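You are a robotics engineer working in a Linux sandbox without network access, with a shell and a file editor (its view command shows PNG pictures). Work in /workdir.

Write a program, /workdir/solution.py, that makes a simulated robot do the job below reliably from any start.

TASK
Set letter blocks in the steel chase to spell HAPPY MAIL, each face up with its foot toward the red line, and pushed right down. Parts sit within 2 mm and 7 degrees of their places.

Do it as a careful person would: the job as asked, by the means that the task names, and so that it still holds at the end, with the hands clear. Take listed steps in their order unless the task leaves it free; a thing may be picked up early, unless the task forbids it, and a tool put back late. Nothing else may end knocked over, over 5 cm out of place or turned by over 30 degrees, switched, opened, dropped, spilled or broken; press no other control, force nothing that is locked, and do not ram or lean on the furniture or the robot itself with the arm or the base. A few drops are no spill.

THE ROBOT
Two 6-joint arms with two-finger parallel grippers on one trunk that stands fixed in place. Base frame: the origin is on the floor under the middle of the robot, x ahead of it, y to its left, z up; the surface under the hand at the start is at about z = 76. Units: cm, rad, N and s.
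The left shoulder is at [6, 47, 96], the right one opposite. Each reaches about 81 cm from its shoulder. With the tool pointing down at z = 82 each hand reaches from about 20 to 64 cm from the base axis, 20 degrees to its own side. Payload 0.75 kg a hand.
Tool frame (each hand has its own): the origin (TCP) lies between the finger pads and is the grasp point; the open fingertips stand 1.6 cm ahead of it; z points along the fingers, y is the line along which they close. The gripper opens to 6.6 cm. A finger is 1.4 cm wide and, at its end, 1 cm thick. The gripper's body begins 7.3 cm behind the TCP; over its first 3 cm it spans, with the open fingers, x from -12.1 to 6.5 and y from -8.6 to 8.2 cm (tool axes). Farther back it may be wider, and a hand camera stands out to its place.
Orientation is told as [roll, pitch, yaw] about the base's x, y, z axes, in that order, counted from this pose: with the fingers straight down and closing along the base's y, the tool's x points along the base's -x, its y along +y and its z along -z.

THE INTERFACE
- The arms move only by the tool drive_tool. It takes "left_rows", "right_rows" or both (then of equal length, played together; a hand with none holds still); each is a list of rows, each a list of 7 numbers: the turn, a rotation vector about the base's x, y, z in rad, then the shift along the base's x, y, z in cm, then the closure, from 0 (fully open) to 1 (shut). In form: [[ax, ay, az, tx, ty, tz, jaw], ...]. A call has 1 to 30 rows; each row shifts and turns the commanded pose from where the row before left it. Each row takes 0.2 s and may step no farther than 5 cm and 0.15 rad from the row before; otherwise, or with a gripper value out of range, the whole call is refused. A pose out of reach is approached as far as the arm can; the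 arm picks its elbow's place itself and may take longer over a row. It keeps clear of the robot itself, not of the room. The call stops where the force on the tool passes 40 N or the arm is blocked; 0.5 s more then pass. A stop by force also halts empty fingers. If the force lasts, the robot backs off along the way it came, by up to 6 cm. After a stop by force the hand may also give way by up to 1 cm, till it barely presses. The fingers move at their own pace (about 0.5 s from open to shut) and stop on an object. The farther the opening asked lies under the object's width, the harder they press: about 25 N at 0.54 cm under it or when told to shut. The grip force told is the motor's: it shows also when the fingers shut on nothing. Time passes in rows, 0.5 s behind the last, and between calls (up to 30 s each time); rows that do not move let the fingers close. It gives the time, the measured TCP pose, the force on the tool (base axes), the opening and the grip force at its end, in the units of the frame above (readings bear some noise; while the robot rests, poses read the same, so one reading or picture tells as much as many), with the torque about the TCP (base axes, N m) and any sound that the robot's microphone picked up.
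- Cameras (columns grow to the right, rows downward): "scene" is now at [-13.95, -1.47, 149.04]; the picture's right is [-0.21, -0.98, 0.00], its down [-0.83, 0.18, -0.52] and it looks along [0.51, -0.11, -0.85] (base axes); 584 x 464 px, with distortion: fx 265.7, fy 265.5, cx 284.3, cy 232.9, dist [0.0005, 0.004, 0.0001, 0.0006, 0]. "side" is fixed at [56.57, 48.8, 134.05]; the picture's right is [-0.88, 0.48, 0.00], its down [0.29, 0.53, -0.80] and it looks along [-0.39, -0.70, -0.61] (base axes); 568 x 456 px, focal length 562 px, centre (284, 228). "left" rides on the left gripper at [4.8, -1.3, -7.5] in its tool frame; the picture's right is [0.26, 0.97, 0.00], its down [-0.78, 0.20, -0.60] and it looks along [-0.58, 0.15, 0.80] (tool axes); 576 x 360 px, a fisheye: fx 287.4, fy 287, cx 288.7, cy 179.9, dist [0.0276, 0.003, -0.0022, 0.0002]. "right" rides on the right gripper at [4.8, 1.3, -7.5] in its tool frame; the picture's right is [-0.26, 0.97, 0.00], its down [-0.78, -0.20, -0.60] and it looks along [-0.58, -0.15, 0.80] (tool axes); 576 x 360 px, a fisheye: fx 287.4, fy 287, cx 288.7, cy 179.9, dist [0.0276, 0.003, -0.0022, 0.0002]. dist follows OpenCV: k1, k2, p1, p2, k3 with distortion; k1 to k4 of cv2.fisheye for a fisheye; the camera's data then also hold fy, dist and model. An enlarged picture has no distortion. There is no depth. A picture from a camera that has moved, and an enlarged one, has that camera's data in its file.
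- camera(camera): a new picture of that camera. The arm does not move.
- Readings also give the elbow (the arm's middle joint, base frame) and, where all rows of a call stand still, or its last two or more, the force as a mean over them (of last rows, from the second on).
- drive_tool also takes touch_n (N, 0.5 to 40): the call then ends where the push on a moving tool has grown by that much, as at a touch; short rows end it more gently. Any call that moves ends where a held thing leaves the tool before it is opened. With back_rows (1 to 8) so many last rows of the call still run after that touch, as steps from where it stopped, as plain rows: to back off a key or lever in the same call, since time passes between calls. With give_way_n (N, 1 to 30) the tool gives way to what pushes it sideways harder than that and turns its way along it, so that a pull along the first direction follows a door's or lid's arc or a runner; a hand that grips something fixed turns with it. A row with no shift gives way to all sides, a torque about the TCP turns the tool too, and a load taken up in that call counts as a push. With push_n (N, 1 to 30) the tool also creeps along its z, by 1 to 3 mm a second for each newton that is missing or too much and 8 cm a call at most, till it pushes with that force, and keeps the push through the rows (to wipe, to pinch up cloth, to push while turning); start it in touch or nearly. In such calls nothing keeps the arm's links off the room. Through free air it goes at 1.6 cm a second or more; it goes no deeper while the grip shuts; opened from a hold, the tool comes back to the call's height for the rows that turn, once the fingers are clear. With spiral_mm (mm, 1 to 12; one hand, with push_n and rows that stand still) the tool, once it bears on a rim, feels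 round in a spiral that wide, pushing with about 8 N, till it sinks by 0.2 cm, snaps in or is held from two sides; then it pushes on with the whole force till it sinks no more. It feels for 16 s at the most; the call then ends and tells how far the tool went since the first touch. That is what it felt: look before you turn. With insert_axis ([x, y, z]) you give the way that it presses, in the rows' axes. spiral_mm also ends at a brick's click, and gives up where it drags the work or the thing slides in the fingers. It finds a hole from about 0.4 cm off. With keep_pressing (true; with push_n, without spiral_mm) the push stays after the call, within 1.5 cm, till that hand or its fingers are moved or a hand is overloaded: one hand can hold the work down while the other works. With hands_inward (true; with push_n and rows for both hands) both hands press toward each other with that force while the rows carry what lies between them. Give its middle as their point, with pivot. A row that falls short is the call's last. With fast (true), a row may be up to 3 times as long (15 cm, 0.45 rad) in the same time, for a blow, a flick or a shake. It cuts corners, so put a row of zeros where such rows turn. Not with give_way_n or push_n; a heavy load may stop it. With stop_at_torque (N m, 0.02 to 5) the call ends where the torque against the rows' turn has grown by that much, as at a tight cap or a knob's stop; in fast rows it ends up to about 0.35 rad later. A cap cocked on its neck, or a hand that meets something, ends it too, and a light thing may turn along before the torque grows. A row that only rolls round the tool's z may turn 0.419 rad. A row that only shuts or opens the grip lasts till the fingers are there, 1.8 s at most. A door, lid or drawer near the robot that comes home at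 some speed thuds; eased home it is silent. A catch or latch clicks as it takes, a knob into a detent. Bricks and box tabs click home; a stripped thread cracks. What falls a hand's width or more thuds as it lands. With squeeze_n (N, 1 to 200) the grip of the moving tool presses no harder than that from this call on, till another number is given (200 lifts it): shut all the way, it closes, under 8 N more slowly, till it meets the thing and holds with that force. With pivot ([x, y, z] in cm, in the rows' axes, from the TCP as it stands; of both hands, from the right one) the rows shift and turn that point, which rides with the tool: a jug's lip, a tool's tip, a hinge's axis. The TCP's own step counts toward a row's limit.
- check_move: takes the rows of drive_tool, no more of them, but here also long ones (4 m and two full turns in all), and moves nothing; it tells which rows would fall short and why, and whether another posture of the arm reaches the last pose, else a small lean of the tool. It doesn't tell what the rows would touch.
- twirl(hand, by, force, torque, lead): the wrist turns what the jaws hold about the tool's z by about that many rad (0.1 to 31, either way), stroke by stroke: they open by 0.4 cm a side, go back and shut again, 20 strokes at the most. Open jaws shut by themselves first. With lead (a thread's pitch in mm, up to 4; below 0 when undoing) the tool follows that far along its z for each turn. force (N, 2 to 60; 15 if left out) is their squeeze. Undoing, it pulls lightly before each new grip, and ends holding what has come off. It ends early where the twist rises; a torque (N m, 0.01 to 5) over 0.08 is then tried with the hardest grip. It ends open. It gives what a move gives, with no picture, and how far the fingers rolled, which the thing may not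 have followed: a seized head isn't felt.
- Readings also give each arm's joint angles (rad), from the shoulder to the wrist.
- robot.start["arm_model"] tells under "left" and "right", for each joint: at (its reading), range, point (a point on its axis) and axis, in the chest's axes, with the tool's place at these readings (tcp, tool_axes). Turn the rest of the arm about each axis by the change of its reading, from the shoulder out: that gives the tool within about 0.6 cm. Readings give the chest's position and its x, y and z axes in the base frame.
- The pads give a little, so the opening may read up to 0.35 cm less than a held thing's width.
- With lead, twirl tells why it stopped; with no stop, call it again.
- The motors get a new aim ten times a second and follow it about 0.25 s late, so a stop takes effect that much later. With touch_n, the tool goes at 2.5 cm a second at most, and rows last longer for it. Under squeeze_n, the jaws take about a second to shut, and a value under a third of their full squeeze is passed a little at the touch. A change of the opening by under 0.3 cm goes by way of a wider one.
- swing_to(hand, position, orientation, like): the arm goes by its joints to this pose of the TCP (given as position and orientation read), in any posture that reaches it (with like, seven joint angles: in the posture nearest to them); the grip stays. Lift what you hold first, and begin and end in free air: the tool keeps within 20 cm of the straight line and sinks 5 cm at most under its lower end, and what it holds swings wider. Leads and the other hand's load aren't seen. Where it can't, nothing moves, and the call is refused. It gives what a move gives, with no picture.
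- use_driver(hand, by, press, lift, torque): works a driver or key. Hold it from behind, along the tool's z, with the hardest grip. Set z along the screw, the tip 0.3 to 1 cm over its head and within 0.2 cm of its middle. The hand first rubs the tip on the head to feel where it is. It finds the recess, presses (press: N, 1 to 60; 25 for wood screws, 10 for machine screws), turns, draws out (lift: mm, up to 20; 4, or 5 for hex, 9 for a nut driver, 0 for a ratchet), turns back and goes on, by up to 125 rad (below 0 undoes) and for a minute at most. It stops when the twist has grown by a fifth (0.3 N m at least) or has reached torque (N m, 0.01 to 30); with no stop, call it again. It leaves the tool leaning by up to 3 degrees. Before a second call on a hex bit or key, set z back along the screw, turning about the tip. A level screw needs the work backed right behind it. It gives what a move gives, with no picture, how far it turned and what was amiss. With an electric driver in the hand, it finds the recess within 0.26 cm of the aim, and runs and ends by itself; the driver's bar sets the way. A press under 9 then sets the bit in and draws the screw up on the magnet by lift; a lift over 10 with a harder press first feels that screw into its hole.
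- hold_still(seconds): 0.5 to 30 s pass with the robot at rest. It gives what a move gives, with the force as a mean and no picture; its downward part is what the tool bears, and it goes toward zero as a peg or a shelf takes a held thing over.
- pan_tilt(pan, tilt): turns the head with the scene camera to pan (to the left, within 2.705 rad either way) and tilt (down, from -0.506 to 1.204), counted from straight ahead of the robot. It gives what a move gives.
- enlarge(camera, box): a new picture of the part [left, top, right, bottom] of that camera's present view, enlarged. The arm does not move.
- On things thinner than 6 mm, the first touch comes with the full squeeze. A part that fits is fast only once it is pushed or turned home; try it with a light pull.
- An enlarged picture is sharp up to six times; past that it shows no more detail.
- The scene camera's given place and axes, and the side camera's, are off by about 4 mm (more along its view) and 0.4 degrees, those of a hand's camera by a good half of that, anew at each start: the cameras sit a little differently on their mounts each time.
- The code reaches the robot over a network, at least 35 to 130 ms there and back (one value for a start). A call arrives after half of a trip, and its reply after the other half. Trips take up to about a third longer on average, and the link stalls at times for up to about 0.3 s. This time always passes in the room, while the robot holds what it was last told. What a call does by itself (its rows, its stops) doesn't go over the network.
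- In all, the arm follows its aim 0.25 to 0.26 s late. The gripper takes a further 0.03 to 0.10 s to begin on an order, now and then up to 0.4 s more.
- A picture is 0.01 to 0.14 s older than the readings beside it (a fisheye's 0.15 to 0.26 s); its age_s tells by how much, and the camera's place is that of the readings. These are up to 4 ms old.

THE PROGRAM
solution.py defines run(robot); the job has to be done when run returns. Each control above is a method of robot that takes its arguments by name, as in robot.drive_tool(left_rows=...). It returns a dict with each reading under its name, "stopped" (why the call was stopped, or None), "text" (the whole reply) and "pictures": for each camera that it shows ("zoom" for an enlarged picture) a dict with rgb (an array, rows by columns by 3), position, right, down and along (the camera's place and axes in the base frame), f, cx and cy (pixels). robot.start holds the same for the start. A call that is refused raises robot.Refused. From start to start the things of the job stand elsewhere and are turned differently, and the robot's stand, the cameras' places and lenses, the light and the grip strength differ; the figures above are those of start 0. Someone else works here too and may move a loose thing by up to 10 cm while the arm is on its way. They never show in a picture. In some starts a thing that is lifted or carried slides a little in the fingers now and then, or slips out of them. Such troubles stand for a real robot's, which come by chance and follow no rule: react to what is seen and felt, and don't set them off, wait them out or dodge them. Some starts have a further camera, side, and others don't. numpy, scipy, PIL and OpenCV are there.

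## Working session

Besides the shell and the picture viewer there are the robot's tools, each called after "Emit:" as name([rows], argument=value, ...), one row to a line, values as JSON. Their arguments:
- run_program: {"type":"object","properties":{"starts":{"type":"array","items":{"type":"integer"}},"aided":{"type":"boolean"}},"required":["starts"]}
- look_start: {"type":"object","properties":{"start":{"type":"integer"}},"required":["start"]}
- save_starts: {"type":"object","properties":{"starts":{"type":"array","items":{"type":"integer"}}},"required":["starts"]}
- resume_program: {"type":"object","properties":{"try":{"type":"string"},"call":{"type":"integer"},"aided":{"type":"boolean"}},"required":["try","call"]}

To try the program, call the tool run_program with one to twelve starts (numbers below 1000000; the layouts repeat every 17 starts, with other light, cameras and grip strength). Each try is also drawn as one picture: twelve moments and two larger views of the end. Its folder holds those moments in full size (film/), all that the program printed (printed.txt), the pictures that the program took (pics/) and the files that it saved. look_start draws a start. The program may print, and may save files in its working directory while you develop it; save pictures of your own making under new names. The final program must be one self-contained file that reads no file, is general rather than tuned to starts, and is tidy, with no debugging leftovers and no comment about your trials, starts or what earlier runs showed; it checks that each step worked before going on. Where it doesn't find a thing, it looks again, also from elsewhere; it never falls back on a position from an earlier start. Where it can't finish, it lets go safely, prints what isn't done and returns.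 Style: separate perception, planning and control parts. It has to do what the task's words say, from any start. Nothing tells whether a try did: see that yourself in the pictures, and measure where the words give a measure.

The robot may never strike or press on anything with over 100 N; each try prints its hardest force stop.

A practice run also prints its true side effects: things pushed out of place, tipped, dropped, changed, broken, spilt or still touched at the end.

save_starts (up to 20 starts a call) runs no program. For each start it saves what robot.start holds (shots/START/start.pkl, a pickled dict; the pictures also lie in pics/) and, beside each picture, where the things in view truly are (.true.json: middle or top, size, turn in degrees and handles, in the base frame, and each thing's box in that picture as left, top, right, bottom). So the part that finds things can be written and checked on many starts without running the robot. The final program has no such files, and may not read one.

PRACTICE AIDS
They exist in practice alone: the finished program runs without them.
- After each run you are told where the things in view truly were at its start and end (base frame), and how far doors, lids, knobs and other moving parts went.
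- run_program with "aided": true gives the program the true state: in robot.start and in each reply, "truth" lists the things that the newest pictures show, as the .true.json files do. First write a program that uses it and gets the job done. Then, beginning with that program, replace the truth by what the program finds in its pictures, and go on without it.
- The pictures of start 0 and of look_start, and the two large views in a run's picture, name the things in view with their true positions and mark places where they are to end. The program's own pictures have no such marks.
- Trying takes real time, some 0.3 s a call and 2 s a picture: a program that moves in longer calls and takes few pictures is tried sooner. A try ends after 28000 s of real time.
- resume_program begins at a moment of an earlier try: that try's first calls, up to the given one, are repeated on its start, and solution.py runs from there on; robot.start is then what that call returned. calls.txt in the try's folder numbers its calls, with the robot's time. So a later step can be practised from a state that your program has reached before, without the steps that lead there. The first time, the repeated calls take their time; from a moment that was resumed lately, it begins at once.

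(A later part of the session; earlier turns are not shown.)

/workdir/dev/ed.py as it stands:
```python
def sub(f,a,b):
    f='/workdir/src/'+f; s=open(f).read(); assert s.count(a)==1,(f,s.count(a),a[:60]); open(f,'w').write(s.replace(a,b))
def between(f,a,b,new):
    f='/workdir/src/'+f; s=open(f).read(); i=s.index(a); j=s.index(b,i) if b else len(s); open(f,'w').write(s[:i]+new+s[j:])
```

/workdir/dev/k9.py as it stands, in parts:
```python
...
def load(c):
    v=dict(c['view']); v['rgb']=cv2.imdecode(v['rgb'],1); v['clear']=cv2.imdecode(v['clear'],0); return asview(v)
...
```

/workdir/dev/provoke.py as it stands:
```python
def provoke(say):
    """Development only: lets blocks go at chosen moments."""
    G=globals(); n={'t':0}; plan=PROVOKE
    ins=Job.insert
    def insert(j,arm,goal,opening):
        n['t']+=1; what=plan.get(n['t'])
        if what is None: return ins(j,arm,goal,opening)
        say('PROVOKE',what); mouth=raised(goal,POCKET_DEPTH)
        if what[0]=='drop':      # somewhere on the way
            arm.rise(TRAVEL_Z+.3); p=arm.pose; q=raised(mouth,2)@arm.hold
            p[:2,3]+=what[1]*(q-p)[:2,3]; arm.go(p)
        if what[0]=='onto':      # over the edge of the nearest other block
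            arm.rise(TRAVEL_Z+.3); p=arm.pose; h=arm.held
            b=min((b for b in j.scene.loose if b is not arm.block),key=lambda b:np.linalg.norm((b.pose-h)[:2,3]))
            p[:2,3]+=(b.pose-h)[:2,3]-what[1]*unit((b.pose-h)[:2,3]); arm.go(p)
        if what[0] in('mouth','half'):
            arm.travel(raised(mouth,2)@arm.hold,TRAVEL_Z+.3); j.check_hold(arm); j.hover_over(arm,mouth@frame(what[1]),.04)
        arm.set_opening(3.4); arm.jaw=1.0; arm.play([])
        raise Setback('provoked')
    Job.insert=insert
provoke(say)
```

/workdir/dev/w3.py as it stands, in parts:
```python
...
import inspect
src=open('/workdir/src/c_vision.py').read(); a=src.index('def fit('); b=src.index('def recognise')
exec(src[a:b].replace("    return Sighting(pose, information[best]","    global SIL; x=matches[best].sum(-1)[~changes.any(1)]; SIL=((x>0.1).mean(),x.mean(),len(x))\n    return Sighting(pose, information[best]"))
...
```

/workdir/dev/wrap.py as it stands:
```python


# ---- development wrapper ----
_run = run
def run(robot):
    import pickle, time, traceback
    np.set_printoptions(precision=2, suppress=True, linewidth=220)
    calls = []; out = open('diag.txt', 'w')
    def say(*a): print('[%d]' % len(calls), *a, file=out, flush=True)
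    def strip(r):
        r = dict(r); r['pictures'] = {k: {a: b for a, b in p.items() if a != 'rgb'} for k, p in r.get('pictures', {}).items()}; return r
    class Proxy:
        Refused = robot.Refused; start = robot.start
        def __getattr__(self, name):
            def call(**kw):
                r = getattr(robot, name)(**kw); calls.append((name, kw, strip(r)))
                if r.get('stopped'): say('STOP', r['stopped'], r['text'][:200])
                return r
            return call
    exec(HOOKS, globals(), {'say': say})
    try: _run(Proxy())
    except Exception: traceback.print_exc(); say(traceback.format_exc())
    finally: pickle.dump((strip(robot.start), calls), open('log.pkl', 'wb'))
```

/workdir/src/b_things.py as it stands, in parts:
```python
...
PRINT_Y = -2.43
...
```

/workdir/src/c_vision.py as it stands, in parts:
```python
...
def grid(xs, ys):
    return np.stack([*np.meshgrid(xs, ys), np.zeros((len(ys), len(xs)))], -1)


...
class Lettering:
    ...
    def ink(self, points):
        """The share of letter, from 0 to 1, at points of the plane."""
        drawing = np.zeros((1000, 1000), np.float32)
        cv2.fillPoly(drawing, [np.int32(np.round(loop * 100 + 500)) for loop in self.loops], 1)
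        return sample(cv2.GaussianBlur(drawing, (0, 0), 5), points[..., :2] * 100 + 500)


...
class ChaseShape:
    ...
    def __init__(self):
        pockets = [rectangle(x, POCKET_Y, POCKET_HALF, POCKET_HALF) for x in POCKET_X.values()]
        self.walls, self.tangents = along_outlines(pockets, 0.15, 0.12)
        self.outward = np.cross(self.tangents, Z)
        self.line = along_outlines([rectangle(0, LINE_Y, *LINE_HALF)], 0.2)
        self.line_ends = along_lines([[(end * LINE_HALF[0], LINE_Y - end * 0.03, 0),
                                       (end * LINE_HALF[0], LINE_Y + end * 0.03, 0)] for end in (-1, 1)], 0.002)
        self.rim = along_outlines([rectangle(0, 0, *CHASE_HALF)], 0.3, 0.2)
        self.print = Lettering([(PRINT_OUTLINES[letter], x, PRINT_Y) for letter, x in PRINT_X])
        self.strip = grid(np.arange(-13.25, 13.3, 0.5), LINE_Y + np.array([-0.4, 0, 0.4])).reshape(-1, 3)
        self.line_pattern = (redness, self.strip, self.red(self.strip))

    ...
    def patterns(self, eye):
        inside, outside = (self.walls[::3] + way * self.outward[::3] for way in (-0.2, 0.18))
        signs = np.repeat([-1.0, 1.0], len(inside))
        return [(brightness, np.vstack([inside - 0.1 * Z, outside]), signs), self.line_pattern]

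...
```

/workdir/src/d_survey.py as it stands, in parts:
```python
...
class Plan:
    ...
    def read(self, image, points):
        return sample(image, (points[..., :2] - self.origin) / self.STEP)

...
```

View /workdir/pics/a.png

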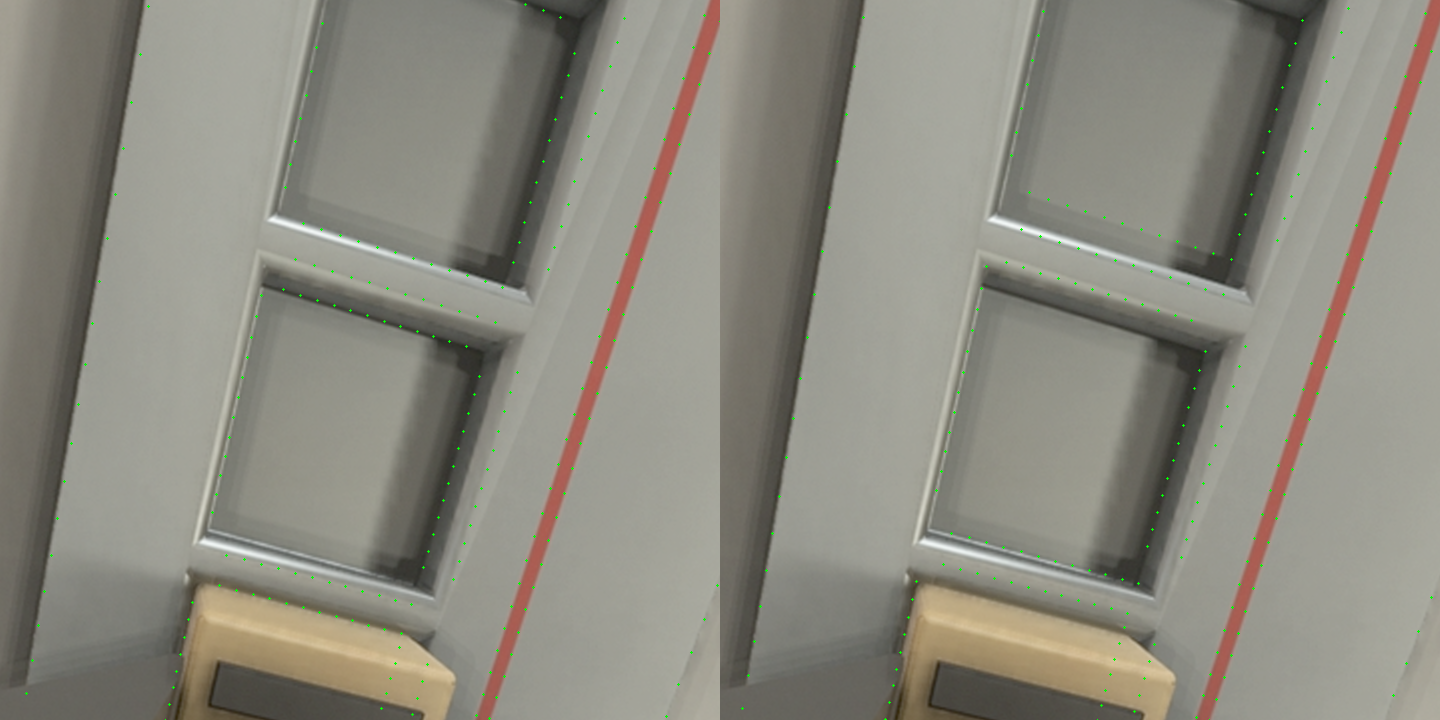

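```bash
cd /workdir && python3 - <<'E'
import pickle
for d,ts in (('300',('300[48]','300[52]','300[54]')),('322',('322[345]','322[347]'))):
    f='runs/031_start%s/chase.pkl'%d; C=pickle.load(open(f,'rb'))
    for c in C:
        if c['tag'] in ts: c['ref']=c['pose']
    pickle.dump(C,open(f,'wb'))
E
export OMP_NUM_THREADS=1 OPENBLAS_NUM_THREADS=1; bench(){ for p in 0 1; do timeout 280 python3 dev/k9.py test $p 0.1 > /tmp/k9_$p.txt 2>&1 & done; wait; tail -q -n ${1:-14} /tmp/k9_?.txt | cut -c1-160; }; bench 1
cat > /tmp/e5.py <<'E'
exec(open('dev/ed.py').read())
sub('c_vision.py','''        self.strip = grid(''','''        boxes = [grid(np.arange(loop[:, 0].min() - 0.05, loop[:, 0].max() + 0.06, 0.08), PRINT_Y + [0.06, 0.2, 0.44, 0.58])
                 for loop in self.print.loops]
        self.words = np.vstack([box.reshape(-1, 3) for box in boxes])
        self.words_light = 1 - 2 * self.print.ink(self.words)
        self.strip = grid('''.replace('PRINT_Y + [0.06, 0.2, 0.44, 0.58]','PRINT_Y + np.linspace(0.06, 0.58, 4)'))
sub('c_vision.py','''        signs = np.repeat([-1.0, 1.0], len(inside))
        return [(brightness, np.vstack([inside - 0.1 * Z, outside]), signs), self.line_pattern]''','''        light = np.r_[np.repeat([-1.0, 1.0], len(inside)), self.words_light]
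        return [(brightness, np.vstack([inside - 0.1 * Z, outside, self.words]), light), self.line_pattern]''')
E
python3 /tmp/e5.py; echo NEW; bench
```

```text
334 bad 8 median abs [0.    0.    0.002] scores [0.    1.172 1.342 1.64 ]
370 bad 10 median abs [0.001 0.    0.002] scores [0.    1.152 1.309 1.625]
NEW
300[310] 7 True x 10.2 off [ 0.127  0.001 -0.01 ] prior off [ 0.114 -0.004] 1.31
300[362] 9 False x 12.7 off [ 0.286  0.002 -0.004] prior off [ 0.205 -0.01 ] 1.35
313[310] 7 True x 10.0 off [ 0.1   -0.004 -0.001] prior off [-0.055  0.013] 1.30
315[270] 7 True x -3.9 off [-0.424  0.001 -0.001] prior off [-0.207  0.068] 1.28
315[362] 8 True x 12.3 off [nan nan nan] prior off [0.108 0.018] None
315[395] 9 False x 10.5 off [ 0.381 -0.002  0.012] prior off [0.291 0.015] 1.28
321[168] 4 True x -0.0 off [-0.402  0.004  0.035] prior off [-0.389  0.018] 1.02
334 bad 7 median abs [0.    0.    0.002] scores [0.    1.162 1.333 1.696]
312[355] 7 True x 10.1 off [ 0.102 -0.001  0.011] prior off [-0.099 -0.012] 1.41
312[405] 8 True x 12.3 off [nan nan nan] prior off [ 0.045 -0.005] None
314[373] 9 False x 12.0 off [ 0.272  0.001 -0.008] prior off [ 0.309 -0.006] 1.33
316[332] 7 True x 10.4 off [ 0.102 -0.001  0.005] prior off [-0.124 -0.002] 1.35
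318[282] 7 True x -3.4 off [-0.256  0.001  0.001] prior off [-0.143  0.005] 1.32
318[284] 7 True x -3.8 off [ 0.421 -0.    -0.003] prior off [ 0.467 -0.009] 1.31
370 bad 6 median abs [0.    0.    0.002] scores [0.    1.171 1.321 1.687]
```

```bash
cd /workdir; ls; ls src keep dev; cat build.sh; wc -l src/*; diff -r src keep/src031
```

```text
__pycache__
build.sh
dev
keep
mont.py
pics
runs
shots
solution.py
src
start0
summ.py
dev:
ac.py
an1.py
an2.py
an3.py
an4.py
b1.py
b2.py
b3.py
b4.py
b5.py
b6.py
b7.py
b8.py
belief.py
bundle.py
c1.pkl
c1.py
c2.pkl
c2.py
c3.pkl
c3.py
c4.py
cam.py
chase14.pkl
chase14b.pkl
collect.py
e1.py
e2.py
ed.py
fing.pkl
fing.py
fit0.py
fits.py
gl0.py
gl1.py
gl2.py
glyph.py
grab.py
grab2.py
h1.pkl
h1.py
h2.py
h3.py
hooks.py
i1.py
i2.py
ink.npy
k1.py
k2.py
k3.py
k4.py
k5.py
k6.py
k7.py
k8.py
k9.py
kin.py
lag2.py
lag3.py
lagfit.py
lib.py
nb.py
p1.py
p2.py
pics.py
provoke.py
pv1.txt
pv2.txt
replay.py
s1.py
s2.py
s3.py
s4.py
s5.py
simple.py
st.py
sum.py
t1.py
t2.py
t3.py
top14.pkl
track.py
util.py
vertex.py
w1.py
w2.py
w3.py
wrap.py
x1.py
x2.py
x3.py

keep:
solution_023.py
solution_029.py
src015
src016
src017_mid
src018
src019
src022
src025
src028
src029
src031

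src:
a_geometry.py
b_things.py
c_vision.py
d_survey.py
e_handeye.py
f_planning.py
g_control.py
h_job.py
#!/bin/bash
cd /workdir
cat src/[a-z]_*.py > solution.py
if [ "$1" = dev ]; then
  python3 -c "print('HOOKS = ' + repr(open('dev/hooks.py').read() + (open('dev/provoke.py').read() if '$2' else '')))" >> solution.py
  [ -n "$2" ] && echo "PROVOKE = $(cat $2)" >> solution.py
  cat dev/wrap.py >> solution.py
fi
python3 -m py_compile solution.py && wc -l solution.py
  146 src/a_geometry.py
  107 src/b_things.py
  401 src/c_vision.py
  297 src/d_survey.py
  174 src/e_handeye.py
  246 src/f_planning.py
  194 src/g_control.py
  364 src/h_job.py
 1929 total
diff -r src/c_vision.py keep/src031/c_vision.py
186,189d185
<         boxes = [grid(np.arange(loop[:, 0].min() - 0.05, loop[:, 0].max() + 0.06, 0.08), PRINT_Y + np.linspace(0.06, 0.58, 4))
<                  for loop in self.print.loops]
<         self.words = np.vstack([box.reshape(-1, 3) for box in boxes])
<         self.words_light = 1 - 2 * self.print.ink(self.words)
209,210c205,206
<         light = np.r_[np.repeat([-1.0, 1.0], len(inside)), self.words_light]
<         return [(brightness, np.vstack([inside - 0.1 * Z, outside, self.words]), light), self.line_pattern]
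---
>         signs = np.repeat([-1.0, 1.0], len(inside))
>         return [(brightness, np.vstack([inside - 0.1 * Z, outside]), signs), self.line_pattern]
```

```bash
cd /workdir; cat src/a_*.py src/b_*.py
```

```text
"""Sets letter blocks into the steel chase so that they spell HAPPY MAIL.

Lengths are in cm and angles in rad. A pose is a 4 x 4 matrix.
"""
import copy
import itertools
from collections import Counter
from dataclasses import dataclass, field, replace

import cv2
import numpy as np
from scipy.ndimage import gaussian_filter, map_coordinates
from scipy.spatial import ConvexHull
from scipy.spatial.transform import Rotation

# ======================================================================
# Geometry
# ======================================================================

X, Y, Z = np.eye(3)
FINGERS_DOWN = np.diag([-1.0, 1.0, -1.0, 1.0])


def frame(shift=(0, 0, 0), turn=(0, 0, 0)):
    pose = np.eye(4)
    pose[:3, :3] = cv2.Rodrigues(np.array(turn, float))[0]
    pose[:3, 3] = shift
    return pose


def inverse(pose):
    result = np.eye(4)
    result[:3, :3] = pose[:3, :3].T
    result[:3, 3] = -pose[:3, 3] @ pose[:3, :3]
    return result


def carry(pose, points):
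    return np.asarray(points, float) @ pose[:3, :3].T + pose[:3, 3]


def turn_of(matrix):
    return Rotation.from_matrix(matrix[:3, :3]).as_rotvec()


def nudged(pose, step):
    """The pose shifted by step[:3] and turned by step[3:], in its own axes."""
    return pose @ frame(step[:3], step[3:])


def step_to(pose, other):
    """The step with which nudged() takes the pose to the other."""
    change = inverse(pose) @ other
    return np.r_[change[:3, 3], turn_of(change)]


def raised(pose, height):
    return frame(height * Z) @ pose


def apart(pose, other):
    """The level distance between two poses."""
    return np.linalg.norm((pose - other)[:2, 3])


def heading(pose):
    return np.arctan2(pose[1, 0], pose[0, 0])


def tilt(pose):
    """The angle between the pose's z and the upright."""
    return np.arccos(np.clip(pose[2, 2], -1, 1))


def lean_of(tool):
    """How far a tool pose is turned from straight down about the line along which the fingers close."""
    return np.arctan2(tool[2, 0], -tool[2, 2])


def wrap(angle):
    return (angle + np.pi) % (2 * np.pi) - np.pi


def unit(vectors):
    return vectors / np.maximum(np.linalg.norm(vectors, axis=-1, keepdims=True), 1e-9)


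def box_corners(xs, ys, zs):
    return np.array(list(itertools.product(xs, ys, zs)), float)


def tool_reading(reply, side):
    turn = Rotation.from_euler("xyz", reply[side + "_orientation"]).as_rotvec()
    return frame(reply[side + "_position"], turn) @ FINGERS_DOWN


class Chain:
    """Kinematics of an arm: waist, shoulder, elbow and a roll-pitch-roll wrist."""

    JOINTS = [0, 1, 3, 4, 5, 6]

    def __init__(self, start, side):
        model = start["arm_model"][side]
        points = np.array(model["point"])[self.JOINTS]
        angles = np.array(model["at"])[self.JOINTS]
        self.limits = np.array(model["range"])[self.JOINTS]
        self.shoulder = start["chest position"] + points[1] @ np.array(start["chest axes"])
        upper = points[2] - points[1]
        self.upper = np.linalg.norm(upper)
        self.crank = np.arctan2(upper[:2] @ unit((points[4] - points[1])[:2]), upper[2]) - angles[1]
        self.mirror = np.sign(model["axis"][0][2])
        self.fore = np.linalg.norm(points[4] - points[2])
        self.hand = np.linalg.norm(model["tcp"] - points[4])

    def as_told(self, q):
        """The joint angles as the robot counts them."""
        return np.insert(q * [self.mirror, 1, 1, self.mirror, 1, self.mirror], 2, 0)

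    def reach(self, q):
        """Level distances from the shoulder to the elbow and to the wrist."""
        elbow = self.upper * np.sin(q[1] + self.crank)
        return elbow, elbow + self.fore * np.sin(q[1] + q[2])

    def pose(self, q):
        out = self.reach(q)[1]
        up = self.upper * np.cos(q[1] + self.crank) + self.fore * np.cos(q[1] + q[2])
        wrist = self.shoulder + [out * np.cos(q[0]), out * np.sin(q[0]), up]
        return (frame(wrist, q[0] * Z) @ frame(turn=(q[1] + q[2]) * Y) @ frame(turn=q[3] * Z)
                @ frame(turn=q[4] * Y) @ frame(self.hand * Z, q[5] * Z))

    def stretch(self, pose):
        """Distance from the shoulder to the wrist, as a share of the greatest."""
        return np.linalg.norm(carry(pose, -self.hand * Z) - self.shoulder) / (self.upper + self.fore)

    def solve(self, pose):
        """Joint angles for a pose, elbow up; beyond reach the arm is straight."""
        arm = carry(pose, -self.hand * Z) - self.shoulder
        waist = np.arctan2(arm[1], arm[0])
        cosine = (arm @ arm - self.upper ** 2 - self.fore ** 2) / (2 * self.upper * self.fore)
        bend = np.arccos(np.clip(cosine, -1, 1))
        upper = (np.arctan2(np.hypot(arm[0], arm[1]), arm[2])
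                 - np.arctan2(self.fore * np.sin(bend), self.upper + self.fore * np.cos(bend)))
        w = (frame(turn=waist * Z) @ frame(turn=(upper + bend) * Y)).T @ pose
        return np.array([waist, upper - self.crank, bend + self.crank, np.arctan2(w[1, 2], w[0, 2]),
                         np.arccos(np.clip(w[2, 2], -1, 1)), np.arctan2(w[2, 1], -w[2, 0])])


# ======================================================================
# The things of the job
# ======================================================================

TEXT, BLANK = "HAPPY MAIL", "a toppled block"
TABLE_Z = 76.0
WORK_AREA = (20.0, 60.0, -44.0, 36.0)

# A block's frame lies in the middle of its letter's face, y toward the letter's head.
BLOCK_HALF, BLOCK_HEIGHT, BLOCK_ROUNDING, RELIEF = 1.0, 2.33, 0.08, 0.125
BLOCK_CORNERS = box_corners((-BLOCK_HALF, BLOCK_HALF), (-BLOCK_HALF, BLOCK_HALF), (0, -BLOCK_HEIGHT))
BLOCK_HULL = 1.03 * BLOCK_CORNERS
BLOCK_CENTRE = -BLOCK_HEIGHT / 2 * Z

# The chase's frame lies in the middle of its top, x along the text, y away from the red line.
CHASE_HALF, CHASE_HEIGHT, PITCH = (13.75, 2.885), 1.43, 2.45
POCKET_Y, POCKET_DEPTH, POCKET_HALF, CHAMFER = 0.59, 0.9, 1.04, 0.1
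POCKET_X = {slot: (slot - 4.5) * PITCH for slot, letter in enumerate(TEXT) if letter != " "}
LINE_Y, LINE_HALF = -1.197, (12.41, 0.067)

TRAY_HALF, TRAY_FLOOR, TRAY_RIM = (20.5, 6.75), 0.4, 1.1

# Outlines of the raised letters as x y pairs in 0.01 cm; a hole follows after a bar.
LETTER_OUTLINES = {
    "A": "-11 79 11 79 80 -79 46 -79 27 -36 -27 -36 -46 -79 -80 -79 | 0 29 13 -6 -13 -6",
    "E": "-48 79 48 79 48 49 -15 49 -15 15 45 15 45 -14 -15 -14 -15 -49 48 -49 48 -78 -48 -78",
    "H": "-68 79 -35 79 -35 15 35 15 35 79 68 79 68 -79 35 -79 35 -15 -35 -15 -35 -79 -68 -79",
    "I": "-16.5 79 16.5 79 16.5 -79 -16.5 -79",
    "L": "-49.5 79 -17 79 -17 -48.5 49.5 -48.5 49.5 -79 -49.5 -79",
    "M": "-74 -79 -74 79 -46 79 0 23 46 79 74 79 74 -79 41 -79 41 22 4 -22 -4 -22 -41 22 -41 -79",
    "O": "81 0 75 31 57 57 31 74 0 80 -31 74 -57 57 -75 31 -81 0 -75 -31 -57 -57 -31 -74 0 -80 31 -74 57 -57 75 -31"
         " | 49 0 42 24 24 42 0 49 -24 42 -42 24 -49 0 -42 -24 -24 -42 0 -49 24 -42 42 -24",
    "P": "-52 79 0 79 20 77 33 71 44 60 50 47 52 32 49 16 43 4 30 -8 16 -14 -19 -15 -19 -79 -52 -79"
         " | -19 51 3 51 15 45 19 33 15 21 3 15 -19 15",
    "R": "-65 79 -20 80 -5 78 10 72 22 62 29 47 31 26 26 10 14 -4 64 -78 25 -78 -17 -14 -32 -14 -32 -78 -65 -78"
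         " | -32 50 -14 50 -3 44 0 32 -4 20 -14 14 -32 14",
    "S": "6 78 -13 76 -30 70 -40 59 -46 38 -40 10 -26 -3 5 -22 14 -35 8 -47 -10 -49 -28 -40 -46 -20 -46 -61 -34 -71"
         " -12 -78 12 -76 27 -70 37 -60 44 -38 37 -8 21 7 -9 27 -15 39 -5 49 12 47 39 27 39 65 21 75",
    "T": "-67 79 67 79 67 48 16 48 16 -79 -16 -79 -16 48 -67 48",
    "Y": "-76 79 -37 79 0 32 37 79 76 79 16 1 16 -79 -16 -79 -16 1",
}

# The straight-sided letters of the words EMBOSSING CHASE on the chase's margin, and where each begins.
PRINT_OUTLINES = {
    "A": "0 0 23 64 38 64 61 0 48 0 42 16 19 16 13 0 | 22 26 30.5 52 39 26",
    "E": "0 0 0 64 50 64 50 54 13 54 13 37 47 37 47 27 13 27 13 10 52 10 52 0",
    "H": "0 0 0 64 13 64 13 38 41 38 41 64 54 64 54 0 41 0 41 27 13 27 13 0",
    "I": "0 0 0 64 13 64 13 0",
    "M": "0 0 0 64 18 64 32 18 46 64 64 64 64 0 52 0 52 48 37 0 27 0 12 48 12 0",
    "N": "0 0 0 64 15 64 42 17 42 64 54 64 54 0 39 0 12 47 12 0",
}
PRINT_Y = -2.43
PRINT_X = [("E", -4.52), ("M", -3.905), ("I", -0.55), ("N", -0.28), ("H", 2.005), ("A", 2.635), ("E", 3.935)]

# A finger in the tool's axes, y counted outward from its inner face.
FULL_OPENING, FINGERTIP = 6.6, np.array([0.35, 0, 1.64])
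FINGER_EDGES = [((0.65, 0.0, 1.64), (0.0, 0.0, 1.64)),
                ((-0.25, 0.02, 1.36), (-2.18, 0.55, -4.0)),
                ((1.47, 1.54, -1.5), (0.9, 0.37, 1.29))]
FINGER_BLADE = [(0.85, 0, 1.64), (-0.15, 0, 1.64), (0.85, 0.26, 1.6), (-0.15, 0.26, 1.6),
                (2.0, 2.6, -4.1), (2.1, 0.5, -3.9), (-2.2, 0.55, -4.0), (-2.2, 2.6, -4.0)]
FINGER_KNUCKLE = [(x, y, z) for y in (0.6, 1.7, 2.8)
                  for x, z in ((2.1, -3.8), (2.8, -4.4), (3.05, -4.9), (2.8, -5.8), (-1.0, -7.0), (-2.2, -4.0))]


def seat(slot):
    """The pose, in the chase's frame, of a block pushed right down."""
    return frame((POCKET_X[slot], POCKET_Y, BLOCK_HEIGHT - POCKET_DEPTH))


def stand(place, quarter):
    """The pose, in the chase's frame, of a block that stands on the margin in front of a place of the text."""
    return frame(((place - 4.5) * PITCH, -1.85, BLOCK_HEIGHT), quarter * np.pi / 2 * Z)


def standing(pose):
    """The pose that a block falls into from standing tipped on an edge."""
    corners = carry(pose, BLOCK_CORNERS)
    edge = corners[np.argsort(corners[:, 2])[:2]].mean(0)
    return frame(edge, tilt(pose) * unit(np.cross(pose[:3, 2], Z))) @ frame(-edge) @ pose


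def lying(pose):
    """The pose of a block that lies where one stands at the given pose, with its face where that has its foot."""
    return pose @ frame((BLOCK_HALF - BLOCK_HEIGHT) * Z, np.pi / 2 * X) @ frame(-BLOCK_CENTRE)


@dataclass(eq=False)
class Block:
    """A block; a toppled one is a BLANK that stands in its place, and the side with its face counts as the foot."""
    letter: str
    pose: np.ndarray
    foot_known: bool = True

    def __post_init__(self):
        self.first_pose = self.pose

    @classmethod
    def as_seen(cls, letter, pose):
        """A block known by its top alone, which for some leaves the foot open."""
        return cls(letter, pose, foot_known=letter not in ("H", "I", BLANK))

    @property
    def upright(self):
        return tilt(self.pose) < 0.2
```

```bash
cd /workdir; cat src/c_vision.py
```

```text
# ======================================================================
# Perception: fitting known shapes to pictures
# ======================================================================

# The change of colour across an edge, from its left to its right.
DARK_TO_LIGHT = np.array([0.5, 0.4, 0.1])
INK_TO_WOOD = np.array([0.9, 0.1, -0.5])
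WOOD_TO_STEEL = np.array([-0.8, 0.0, 0.8])
RED_TO_GREY = np.array([-0.5, 0.6, 0.3])
ANY_CHANGE = np.zeros(3)


def sample(image, pixels):
    flat = pixels.reshape(-1, pixels.shape[-2], 2).astype(np.float32)
    values = cv2.remap(image, flat, None, cv2.INTER_LINEAR, borderMode=cv2.BORDER_CONSTANT)
    return values.reshape(pixels.shape[:-1] + image.shape[2:])


def redness(rgb):
    red, green, blue = np.moveaxis(rgb, -1, 0)
    return np.maximum(red - 2 * green + blue, 0) / (red + green + blue + 20)


def warmth(rgb):
    return (rgb[..., 0] - rgb[..., 2]) / (rgb.sum(-1) + 20)


def brightness(rgb):
    return np.log(rgb @ DARK_TO_LIGHT.astype(np.float32) + 10)


def grid(xs, ys):
    return np.stack([*np.meshgrid(xs, ys), np.zeros((len(ys), len(xs)))], -1)


def rectangle(x, y, half_x, half_y):
    return np.array([(-1, -1), (1, -1), (1, 1), (-1, 1)]) * [half_x, half_y] + [x, y]


def along_lines(lines, spacing, margin=0.0):
    """Evenly spaced points on (start, end) lines, and the lines' directions there."""
    points, tangents = [], []
    for start, end in np.array(lines, float):
        length = np.linalg.norm(end - start)
        count = max(1, round((length - 2 * margin) / spacing))
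        ways = margin + (np.arange(count) + 0.5) / count * (length - 2 * margin)
        points.append(start + np.outer(ways / length, end - start))
        tangents.append(np.tile((end - start) / length, (count, 1)))
    return np.vstack(points), np.vstack(tangents)


def along_outlines(loops, spacing, margin=0.0):
    loops = [np.c_[corners, np.zeros(len(corners))] for corners in loops]
    return along_lines([line for loop in loops for line in zip(loop, np.roll(loop, -1, 0))], spacing, margin)


def joined_edges(*groups):
    """Joins (points, tangents, colour change) groups into three arrays."""
    return (np.vstack([g[0] for g in groups]), np.vstack([g[1] for g in groups]),
            np.vstack([np.tile(g[2], (len(g[0]), 1)) for g in groups]))


class View:
    """A picture and its camera. Points are given in the camera's axes."""

    def __init__(self, picture):
        axes = np.transpose([picture["right"], picture["down"], picture["along"]])
        self.pose = frame(picture["position"], turn_of(axes))
        self.focal = np.array([picture["f"], picture.get("fy", picture["f"])])
        self.centre = np.array([picture["cx"], picture["cy"]])
        self.fisheye = picture["dist"] if picture.get("model") == "fisheye" else None
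        self.rgb = picture["rgb"].astype(np.float32)
        self.clear = np.zeros(self.rgb.shape[:2], np.float32)
        self.clear[3:-3, 3:-3] = 1

    def project(self, points):
        side, depth = points[..., :2], np.maximum(points[..., 2:], 0.05)
        if self.fisheye is None:
            return side / depth * self.focal + self.centre
        angle = np.arctan2(np.linalg.norm(side, axis=-1, keepdims=True), depth)
        radius = angle * np.polyval([*self.fisheye[::-1], 1], angle ** 2)
        return unit(side) * radius * self.focal + self.centre

    def cover(self, corners):
        """Marks what lies behind a convex body as hidden."""
        corners = ((corners[:, None] + corners) / 2).reshape(-1, 3)
        hull = cv2.convexHull(np.clip(self.project(corners), -2e4, 2e4).astype(np.int32))
        cv2.fillConvexPoly(self.clear, hull, 0)
        cv2.polylines(self.clear, [hull], True, 0, 5)

    def without(self, bodies):
        """The same picture with those of the bodies that lie ahead of the camera marked as hiding."""
        view = copy.copy(self)
        view.clear = self.clear.copy()
        for corners in bodies:
            if corners[:, 2].min() > 1:
                view.cover(corners)
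        return view

    def colours(self, points):
        """The colours at the points, and whether each is in plain sight."""
        pixels = self.project(points)
        return sample(self.rgb, pixels), sample(self.clear, pixels) > 0.99


class Lettering:
    """Dark letters on a plane, from (outline, x, y) items."""

    def __init__(self, items):
        self.loops = []
        for outline, x, y in items:
            for number, text in enumerate(outline.split("|")):
                loop = np.array(text.split(), np.float32).reshape(-1, 2) / 100
                anticlockwise = cv2.contourArea(loop, oriented=True) > 0
                self.loops.append((loop if anticlockwise == (number == 0) else loop[::-1]) + [x, y])
        self.outline, self.tangents = along_outlines(self.loops, 0.07, 0.04)

    def ink(self, points):
        """The share of letter, from 0 to 1, at points of the plane."""
        drawing = np.zeros((1000, 1000), np.float32)
        cv2.fillPoly(drawing, [np.int32(np.round(loop * 100 + 500)) for loop in self.loops], 1)
        return sample(cv2.GaussianBlur(drawing, (0, 0), 5), points[..., :2] * 100 + 500)


class LetterShape(Lettering):
    """A letter block, of which so much of the height shows."""

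    SLACK, LEAST_SCORE, RIM_CHANGE = 0.1, 1.42, ANY_CHANGE
    FACE = grid(*[np.linspace(-0.86, 0.86, 17)] * 2).reshape(-1, 3) - RELIEF / 2 * Z

    def __init__(self, letter, shown_height=np.inf):
        super().__init__([(LETTER_OUTLINES[letter], 0, 0)])
        self.shown_height = shown_height
        self.bare = 1 - self.ink(self.FACE)

    def patterns(self, eye):
        return [(warmth, self.FACE, self.bare)]

    def edges(self, eye):
        wall_seen = ((eye - self.outline) * np.cross(self.tangents, Z)).sum(1) > 0
        letter = self.outline - RELIEF * np.outer(wall_seen, Z)
        return joined_edges((letter, self.tangents, INK_TO_WOOD), (*self.silhouette(eye), self.RIM_CHANGE))

    def silhouette(self, eye):
        """Points on the block's outline as the eye sees it, and its directions there, with the wood to the left."""
        middle = -(BLOCK_HEIGHT + RELIEF) / 2 * Z
        core = np.array([BLOCK_HALF, BLOCK_HALF, (BLOCK_HEIGHT - RELIEF) / 2]) - BLOCK_ROUNDING
        points, tangents = [], []
        for one, two in itertools.permutations([X, Y, Z, -X, -Y, -Z], 2):
            tangent, centre = np.cross(one, two), middle + (one + two) * core
            if tangent.any() and (eye - centre) @ one > 0 > (eye - centre) @ two:
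                centre = centre + BLOCK_ROUNDING * unit(np.cross(tangent, eye - centre))
                points.append(centre + np.outer(np.linspace(-0.8, 0.8, 11), tangent))
                tangents.append(np.tile(tangent, (11, 1)))
        shown = np.vstack(points)[:, 2] > -self.shown_height
        return np.vstack(points)[shown], np.vstack(tangents)[shown]


class HeldShape(LetterShape):
    """A block in the fingers over the chase, where its wood stands out from the steel."""

    LEAST_SCORE, RIM_CHANGE = 1.3, WOOD_TO_STEEL

    def patterns(self, eye):
        points, tangents = self.silhouette(eye)
        outward = unit(np.cross(tangents, eye - points))
        band = np.vstack([points + way * outward for way in (-0.25, -0.1, 0.1, 0.25)])
        return [(warmth, np.vstack([self.FACE, band]), np.r_[self.bare, np.repeat([1, 0], len(band) // 2)])]


class ChaseShape:
    """The chase with its pockets, its red line and its print."""

    SLACK, LEAST_SCORE, SURE_SCORE = 0.35, 0.9, 1.3

    def __init__(self):
        pockets = [rectangle(x, POCKET_Y, POCKET_HALF, POCKET_HALF) for x in POCKET_X.values()]
        self.walls, self.tangents = along_outlines(pockets, 0.15, 0.12)
        self.outward = np.cross(self.tangents, Z)
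        self.line = along_outlines([rectangle(0, LINE_Y, *LINE_HALF)], 0.2)
        self.line_ends = along_lines([[(end * LINE_HALF[0], LINE_Y - end * 0.03, 0),
                                       (end * LINE_HALF[0], LINE_Y + end * 0.03, 0)] for end in (-1, 1)], 0.002)
        self.rim = along_outlines([rectangle(0, 0, *CHASE_HALF)], 0.3, 0.2)
        self.print = Lettering([(PRINT_OUTLINES[letter], x, PRINT_Y) for letter, x in PRINT_X])
        boxes = [grid(np.arange(loop[:, 0].min() - 0.05, loop[:, 0].max() + 0.06, 0.08), PRINT_Y + np.linspace(0.06, 0.58, 4))
                 for loop in self.print.loops]
        self.words = np.vstack([box.reshape(-1, 3) for box in boxes])
        self.words_light = 1 - 2 * self.print.ink(self.words)
        self.strip = grid(np.arange(-13.25, 13.3, 0.5), LINE_Y + np.array([-0.4, 0, 0.4])).reshape(-1, 3)
        self.line_pattern = (redness, self.strip, self.red(self.strip))

    @staticmethod
    def inset(points):
        """How far points lie inside the nearest pocket."""
        along = np.abs(points[..., :1] - list(POCKET_X.values())).min(-1)
        return POCKET_HALF - np.maximum(along, np.abs(points[..., 1] - POCKET_Y))

    def hollow(self, points):
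        """The share of pocket, from 0 to 1, at points of the top."""
        return np.clip(0.5 + self.inset(points) / 0.4, 0, 1)

    @staticmethod
    def red(points):
        return np.exp(-((points[..., 1] - LINE_Y) / 0.2) ** 2) * (np.abs(points[..., 0]) < LINE_HALF[0])

    def patterns(self, eye):
        inside, outside = (self.walls[::3] + way * self.outward[::3] for way in (-0.2, 0.18))
        light = np.r_[np.repeat([-1.0, 1.0], len(inside)), self.words_light]
        return [(brightness, np.vstack([inside - 0.1 * Z, outside, self.words]), light), self.line_pattern]

    def edges(self, eye):
        slant = ((eye - self.walls) * self.outward).sum(1) / eye[2]
        mouths, floors = self.walls + CHAMFER * self.outward, self.walls - POCKET_DEPTH * Z
        brinks = np.where((slant[:, None] > 0) & (slant[:, None] < 1), self.walls - CHAMFER * Z, mouths)
        floor_seen = (slant < -0.05) & (self.inset(floors + (eye - floors) * POCKET_DEPTH / eye[2]) > 0.04)
        rim, along_rim = self.rim
        foot_seen = ((eye - rim) * np.cross(along_rim, Z)).sum(1) > 0.1 * eye[2]
        return joined_edges((brinks, self.tangents, DARK_TO_LIGHT),
                            (rim[foot_seen] - CHASE_HEIGHT * Z, along_rim[foot_seen], ANY_CHANGE),
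                            (floors[floor_seen], self.tangents[floor_seen], -DARK_TO_LIGHT),
                            (self.print.outline, self.print.tangents, DARK_TO_LIGHT),
                            (*self.line, RED_TO_GREY), (*self.line_ends, RED_TO_GREY), (*self.rim, ANY_CHANGE))


class FingersShape:
    """The two fingers at an opening, in the tool's frame."""

    def __init__(self, opening):
        self.opening = opening
        points, tangents = along_lines(FINGER_EDGES, 0.15)
        self.points = np.vstack([self.placed(points, side) for side in (-1, 1)])
        self.tangents = np.vstack([tangents * [side, 1, side] for side in (-1, 1)])

    def placed(self, points, side):
        return (np.array(points) + self.opening / 2 * Y) * [1, side, 1]

    def bodies(self):
        return [self.placed(part, side) for part in (FINGER_BLADE, FINGER_KNUCKLE) for side in (-1, 1)]

    def edges(self, eye):
        return joined_edges((self.points, self.tangents, DARK_TO_LIGHT))

    def patterns(self, eye):
        across = 0.15 * unit(np.cross(self.tangents, eye - self.points))
        signs = np.repeat([1.0, -1.0], len(across))
        return [(brightness, np.vstack([self.points + across, self.points - across]), signs)]


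LETTERS = {letter: LetterShape(letter) for letter in LETTER_OUTLINES}
CHASE = ChaseShape()


def correlation(seen, expected, weights):
    """Weighted correlation along the last axis; low where little is in sight."""
    total = weights.sum(-1, keepdims=True) + 1e-6
    seen = seen - (seen * weights).sum(-1, keepdims=True) / total
    expected = expected - (expected * weights).sum(-1, keepdims=True) / total
    norm = np.sqrt((weights * seen ** 2).sum(-1) * (weights * expected ** 2).sum(-1)) + 1e-6
    return (weights * seen * expected).sum(-1) / norm * np.minimum(total[..., 0] / 40, 1)


def search(view, patterns, prior, spread, draws=1500):
    """The pose, drawn from around the prior, at which the patterns match best, and that match."""
    rng = np.random.default_rng(0)
    values, vectors = np.linalg.eigh(spread)
    root = vectors * np.sqrt(np.maximum(values, 0))
    pixels_per_cm = view.focal[0] / np.linalg.norm(prior[:3, 3])
    best = np.zeros((1, 6))
    for width, blur in ((1.0, 0.14), (0.4, 0.11), (0.16, 0.08), (0.06, 0.06)):
        tried = np.repeat(best, draws // len(best), 0)
        tried = np.vstack([best, tried + width * rng.normal(size=tried.shape)])
        steps = tried @ root.T
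        turns = (prior[:3, :3] @ Rotation.from_rotvec(steps[:, 3:]).as_matrix()).astype(np.float32)
        origins = carry(prior, steps[:, None, :3]).astype(np.float32)
        match = 0
        for feature, points, expected in patterns:
            image = gaussian_filter(feature(view.rgb), blur * pixels_per_cm)
            pixels = view.project(points.astype(np.float32) @ turns.transpose(0, 2, 1) + origins)
            match = match + correlation(sample(image, pixels), expected, sample(view.clear, pixels)) / len(patterns)
        order = np.argsort(0.002 * (tried ** 2).sum(1) - match)
        best, draws = tried[order[:max(2, int(30 * width))]], min(draws, 900)
    return nudged(prior, root @ best[0]), float(match[order[0]])


def find_edges(view, pixels, along, changes, radius):
    """The clearest edges near each pixel: how far to its right they lie, and how well they show (0 to 1)."""
    offsets = np.arange(-radius - 1, radius + 1.1, 0.25)
    lines = pixels[:, None] + offsets[:, None] * along[:, None, ::-1] * [-1, 1]
    smooth = cv2.GaussianBlur(view.rgb, (0, 0), 0.6)
    profile = sum(sample(smooth, lines + shift * along[:, None]) for shift in (-2, -1, 0, 1, 2)) / 5
    slope = profile[:, 6:] - profile[:, :-6]
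    unsigned = np.linalg.norm(slope, axis=-1) * 0.6 + np.abs(slope[..., 0] - slope[..., 2])
    response = np.where(changes.any(1)[:, None], (slope * changes[:, None]).sum(-1), unsigned)
    strength = np.maximum(response[:, 1:-1] - 2, 0) * (sample(view.clear, lines[:, 4:-4]) > 0.99)
    strength *= (response[:, 1:-1] >= response[:, :-2]) & (response[:, 1:-1] > response[:, 2:])
    peaks = np.argsort(-strength, 1)[:, :2 + int(radius / 4)]
    strength = np.take_along_axis(strength, peaks, 1)
    return offsets[4:-4][peaks], strength / (strength + 10)


@dataclass
class Sighting:
    """A thing's pose in the camera's axes and how firmly the picture fixes it.

    The support is the share of its edges of known colours that were found; the likeness
    tells how well all its edges show, and the match how well its patterns do.
    """
    pose: np.ndarray
    information: np.ndarray
    support: float = 0.0
    likeness: float = 0.0
    match: float = 0.0

    @property
    def score(self):
        return self.match + self.support


def fit(view, shape, prior, spread, pose, slack=0.15):
    """Lays the shape's edges on the picture's, from many first guesses within about the slack of the pose."""
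    rng = np.random.default_rng(0)
    stiffness = np.linalg.inv(spread + 1e-7 * np.eye(6))
    distance = min(np.linalg.norm(pose[:3, 3]), 14.0)
    for radius, tries in ((max(4, round(slack * view.focal[0] / distance)), 80), (3, 8), (2, 1)):
        points, tangents, changes = shape.edges(inverse(pose)[:3, 3])
        pixels = view.project(carry(pose, points))
        shown = sample(view.clear, pixels) > 0.99
        if shown.sum() < 12:
            return Sighting(pose, np.zeros((6, 6)))
        points, tangents, changes, pixels = points[shown], tangents[shown], changes[shown], pixels[shown]
        along = unit(view.project(carry(pose, points + 0.01 * tangents)) - pixels)
        offsets, quality = find_edges(view, pixels, along, changes, radius)
        moved = np.stack([view.project(carry(nudged(pose, 1e-4 * axis), points)) - pixels for axis in np.eye(6)], 1)
        slopes = (moved * along[:, None, ::-1] * [-1, 1]).sum(-1) / 1e-4
        leeway = np.linalg.inv(stiffness + slopes.T @ slopes / len(slopes) / (0.35 * radius) ** 2)
        steps = rng.normal(size=(tries, 6)) @ np.linalg.cholesky(leeway).T
        steps[0] = 0
        off_prior = step_to(prior, pose)
        for blur in np.geomspace(min(2.5, radius / 2), 0.7, 10):
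            matches = quality * np.exp(-0.5 * ((offsets - (steps @ slopes.T)[..., None]) / blur) ** 2)
            totals = matches.sum(-1) + 0.25
            information = (slopes.T * (1 - 0.25 / totals)[:, None]) @ slopes / (2 * blur ** 2)
            pulls = ((matches * offsets).sum(-1) / totals) @ slopes / (2 * blur ** 2) - stiffness @ off_prior
            steps = np.linalg.solve(information + stiffness, pulls[..., None])[..., 0]
        best = np.argmax(np.log(totals).sum(1) - ((steps + off_prior) @ stiffness * (steps + off_prior)).sum(1))
        pose = nudged(pose, steps[best])
    likeness = matches[best].sum(-1)
    found = likeness[changes.any(1)] > 0.1
    return Sighting(pose, information[best], found.sum() / max(len(found), 25), likeness.mean())


def recognise(view, shape, prior, spread):
    """A sighting of the shape near the prior, or None where it doesn't show."""
    wide = np.trace(spread[:3, :3]) > 0.5
    guess, match = search(view, shape.patterns(inverse(prior)[:3, 3]), prior, spread, 4000 if wide else 900)
    sighting = replace(fit(view, shape, prior, spread, guess, shape.SLACK), match=match)
    return sighting if sighting.score > shape.LEAST_SCORE else None


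def single_out_chase(view, prior, spread, bodies):
    """A sighting of the chase, which may be pockets away from the prior, or None; the bodies stand about it.

    The red line is found first, then the row of pockets along it, and last which pocket is which.
    """
    def best_near(poses, doubt):
        views = [view.without(carry(pose, corners) for corners in bodies) for pose in poses]
        sightings = [recognise(own, CHASE, pose, doubt) for own, pose in zip(views, poses)]
        return max(filter(None, sightings), key=lambda sighting: sighting.score, default=None)

    line, _ = search(view, [CHASE.line_pattern], prior, 2 * spread, 12000)
    ends = np.array([(-LINE_HALF[0], LINE_Y, 0), (LINE_HALF[0], LINE_Y, 0)])
    across = unit(np.cross(X, inverse(line)[:3, 3] - ends[0]))
    slopes = np.vstack([np.c_[[across, across], np.cross(ends, across)], np.eye(6)[0]])
    gain = spread @ slopes.T @ np.linalg.inv(slopes @ spread @ slopes.T + np.diag([0.1, 0.1, 0.4]) ** 2)
    off, stretch = slopes[:2] @ step_to(prior, line), spread - gain @ slopes @ spread
    row = best_near([nudged(prior, gain @ [*off, half * PITCH / 2]) for half in range(-2, 3)], stretch)
    chase = row and best_near([row.pose @ frame(places * PITCH * X) for places in range(-2, 3)], stretch / 4)
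    return chase if chase and chase.score > CHASE.SURE_SCORE else None


def trace(view, shape, prior, spread, quarters):
    """The pose of a block near the prior, tipped any way and turned by one of the quarters; None if not clear."""
    sightings = []
    for tip, quarter in itertools.product([np.zeros(3), X, -X, Y, -Y], quarters):
        pose = prior @ frame(BLOCK_CENTRE, 0.5 * tip) @ frame(-BLOCK_CENTRE, quarter * np.pi / 2 * Z)
        for _ in range(2):
            guess, match = search(view, shape.patterns(inverse(pose)[:3, 3]), pose, spread, 2500)
            sighting, pose = fit(view, shape, pose, spread, guess, shape.SLACK), guess
            near = np.linalg.norm(carry(sighting.pose - prior, BLOCK_CENTRE)) < 2.1
            if near and match + sighting.support > 1.75:
                sightings.append(sighting)
    return max(sightings, key=lambda s: s.likeness).pose if sightings else None


def variances(shift, turn, pivot=(0, 0, 0)):
    """The spread of a pose that may be shifted, and turned about a point, by about so much."""
    lever = np.eye(6)
    lever[:3, 3:] = np.cross(pivot, np.eye(3)).T
    return lever @ np.diag(np.r_[np.broadcast_to(shift, 3), np.broadcast_to(turn, 3)] ** 2) @ lever.T
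```

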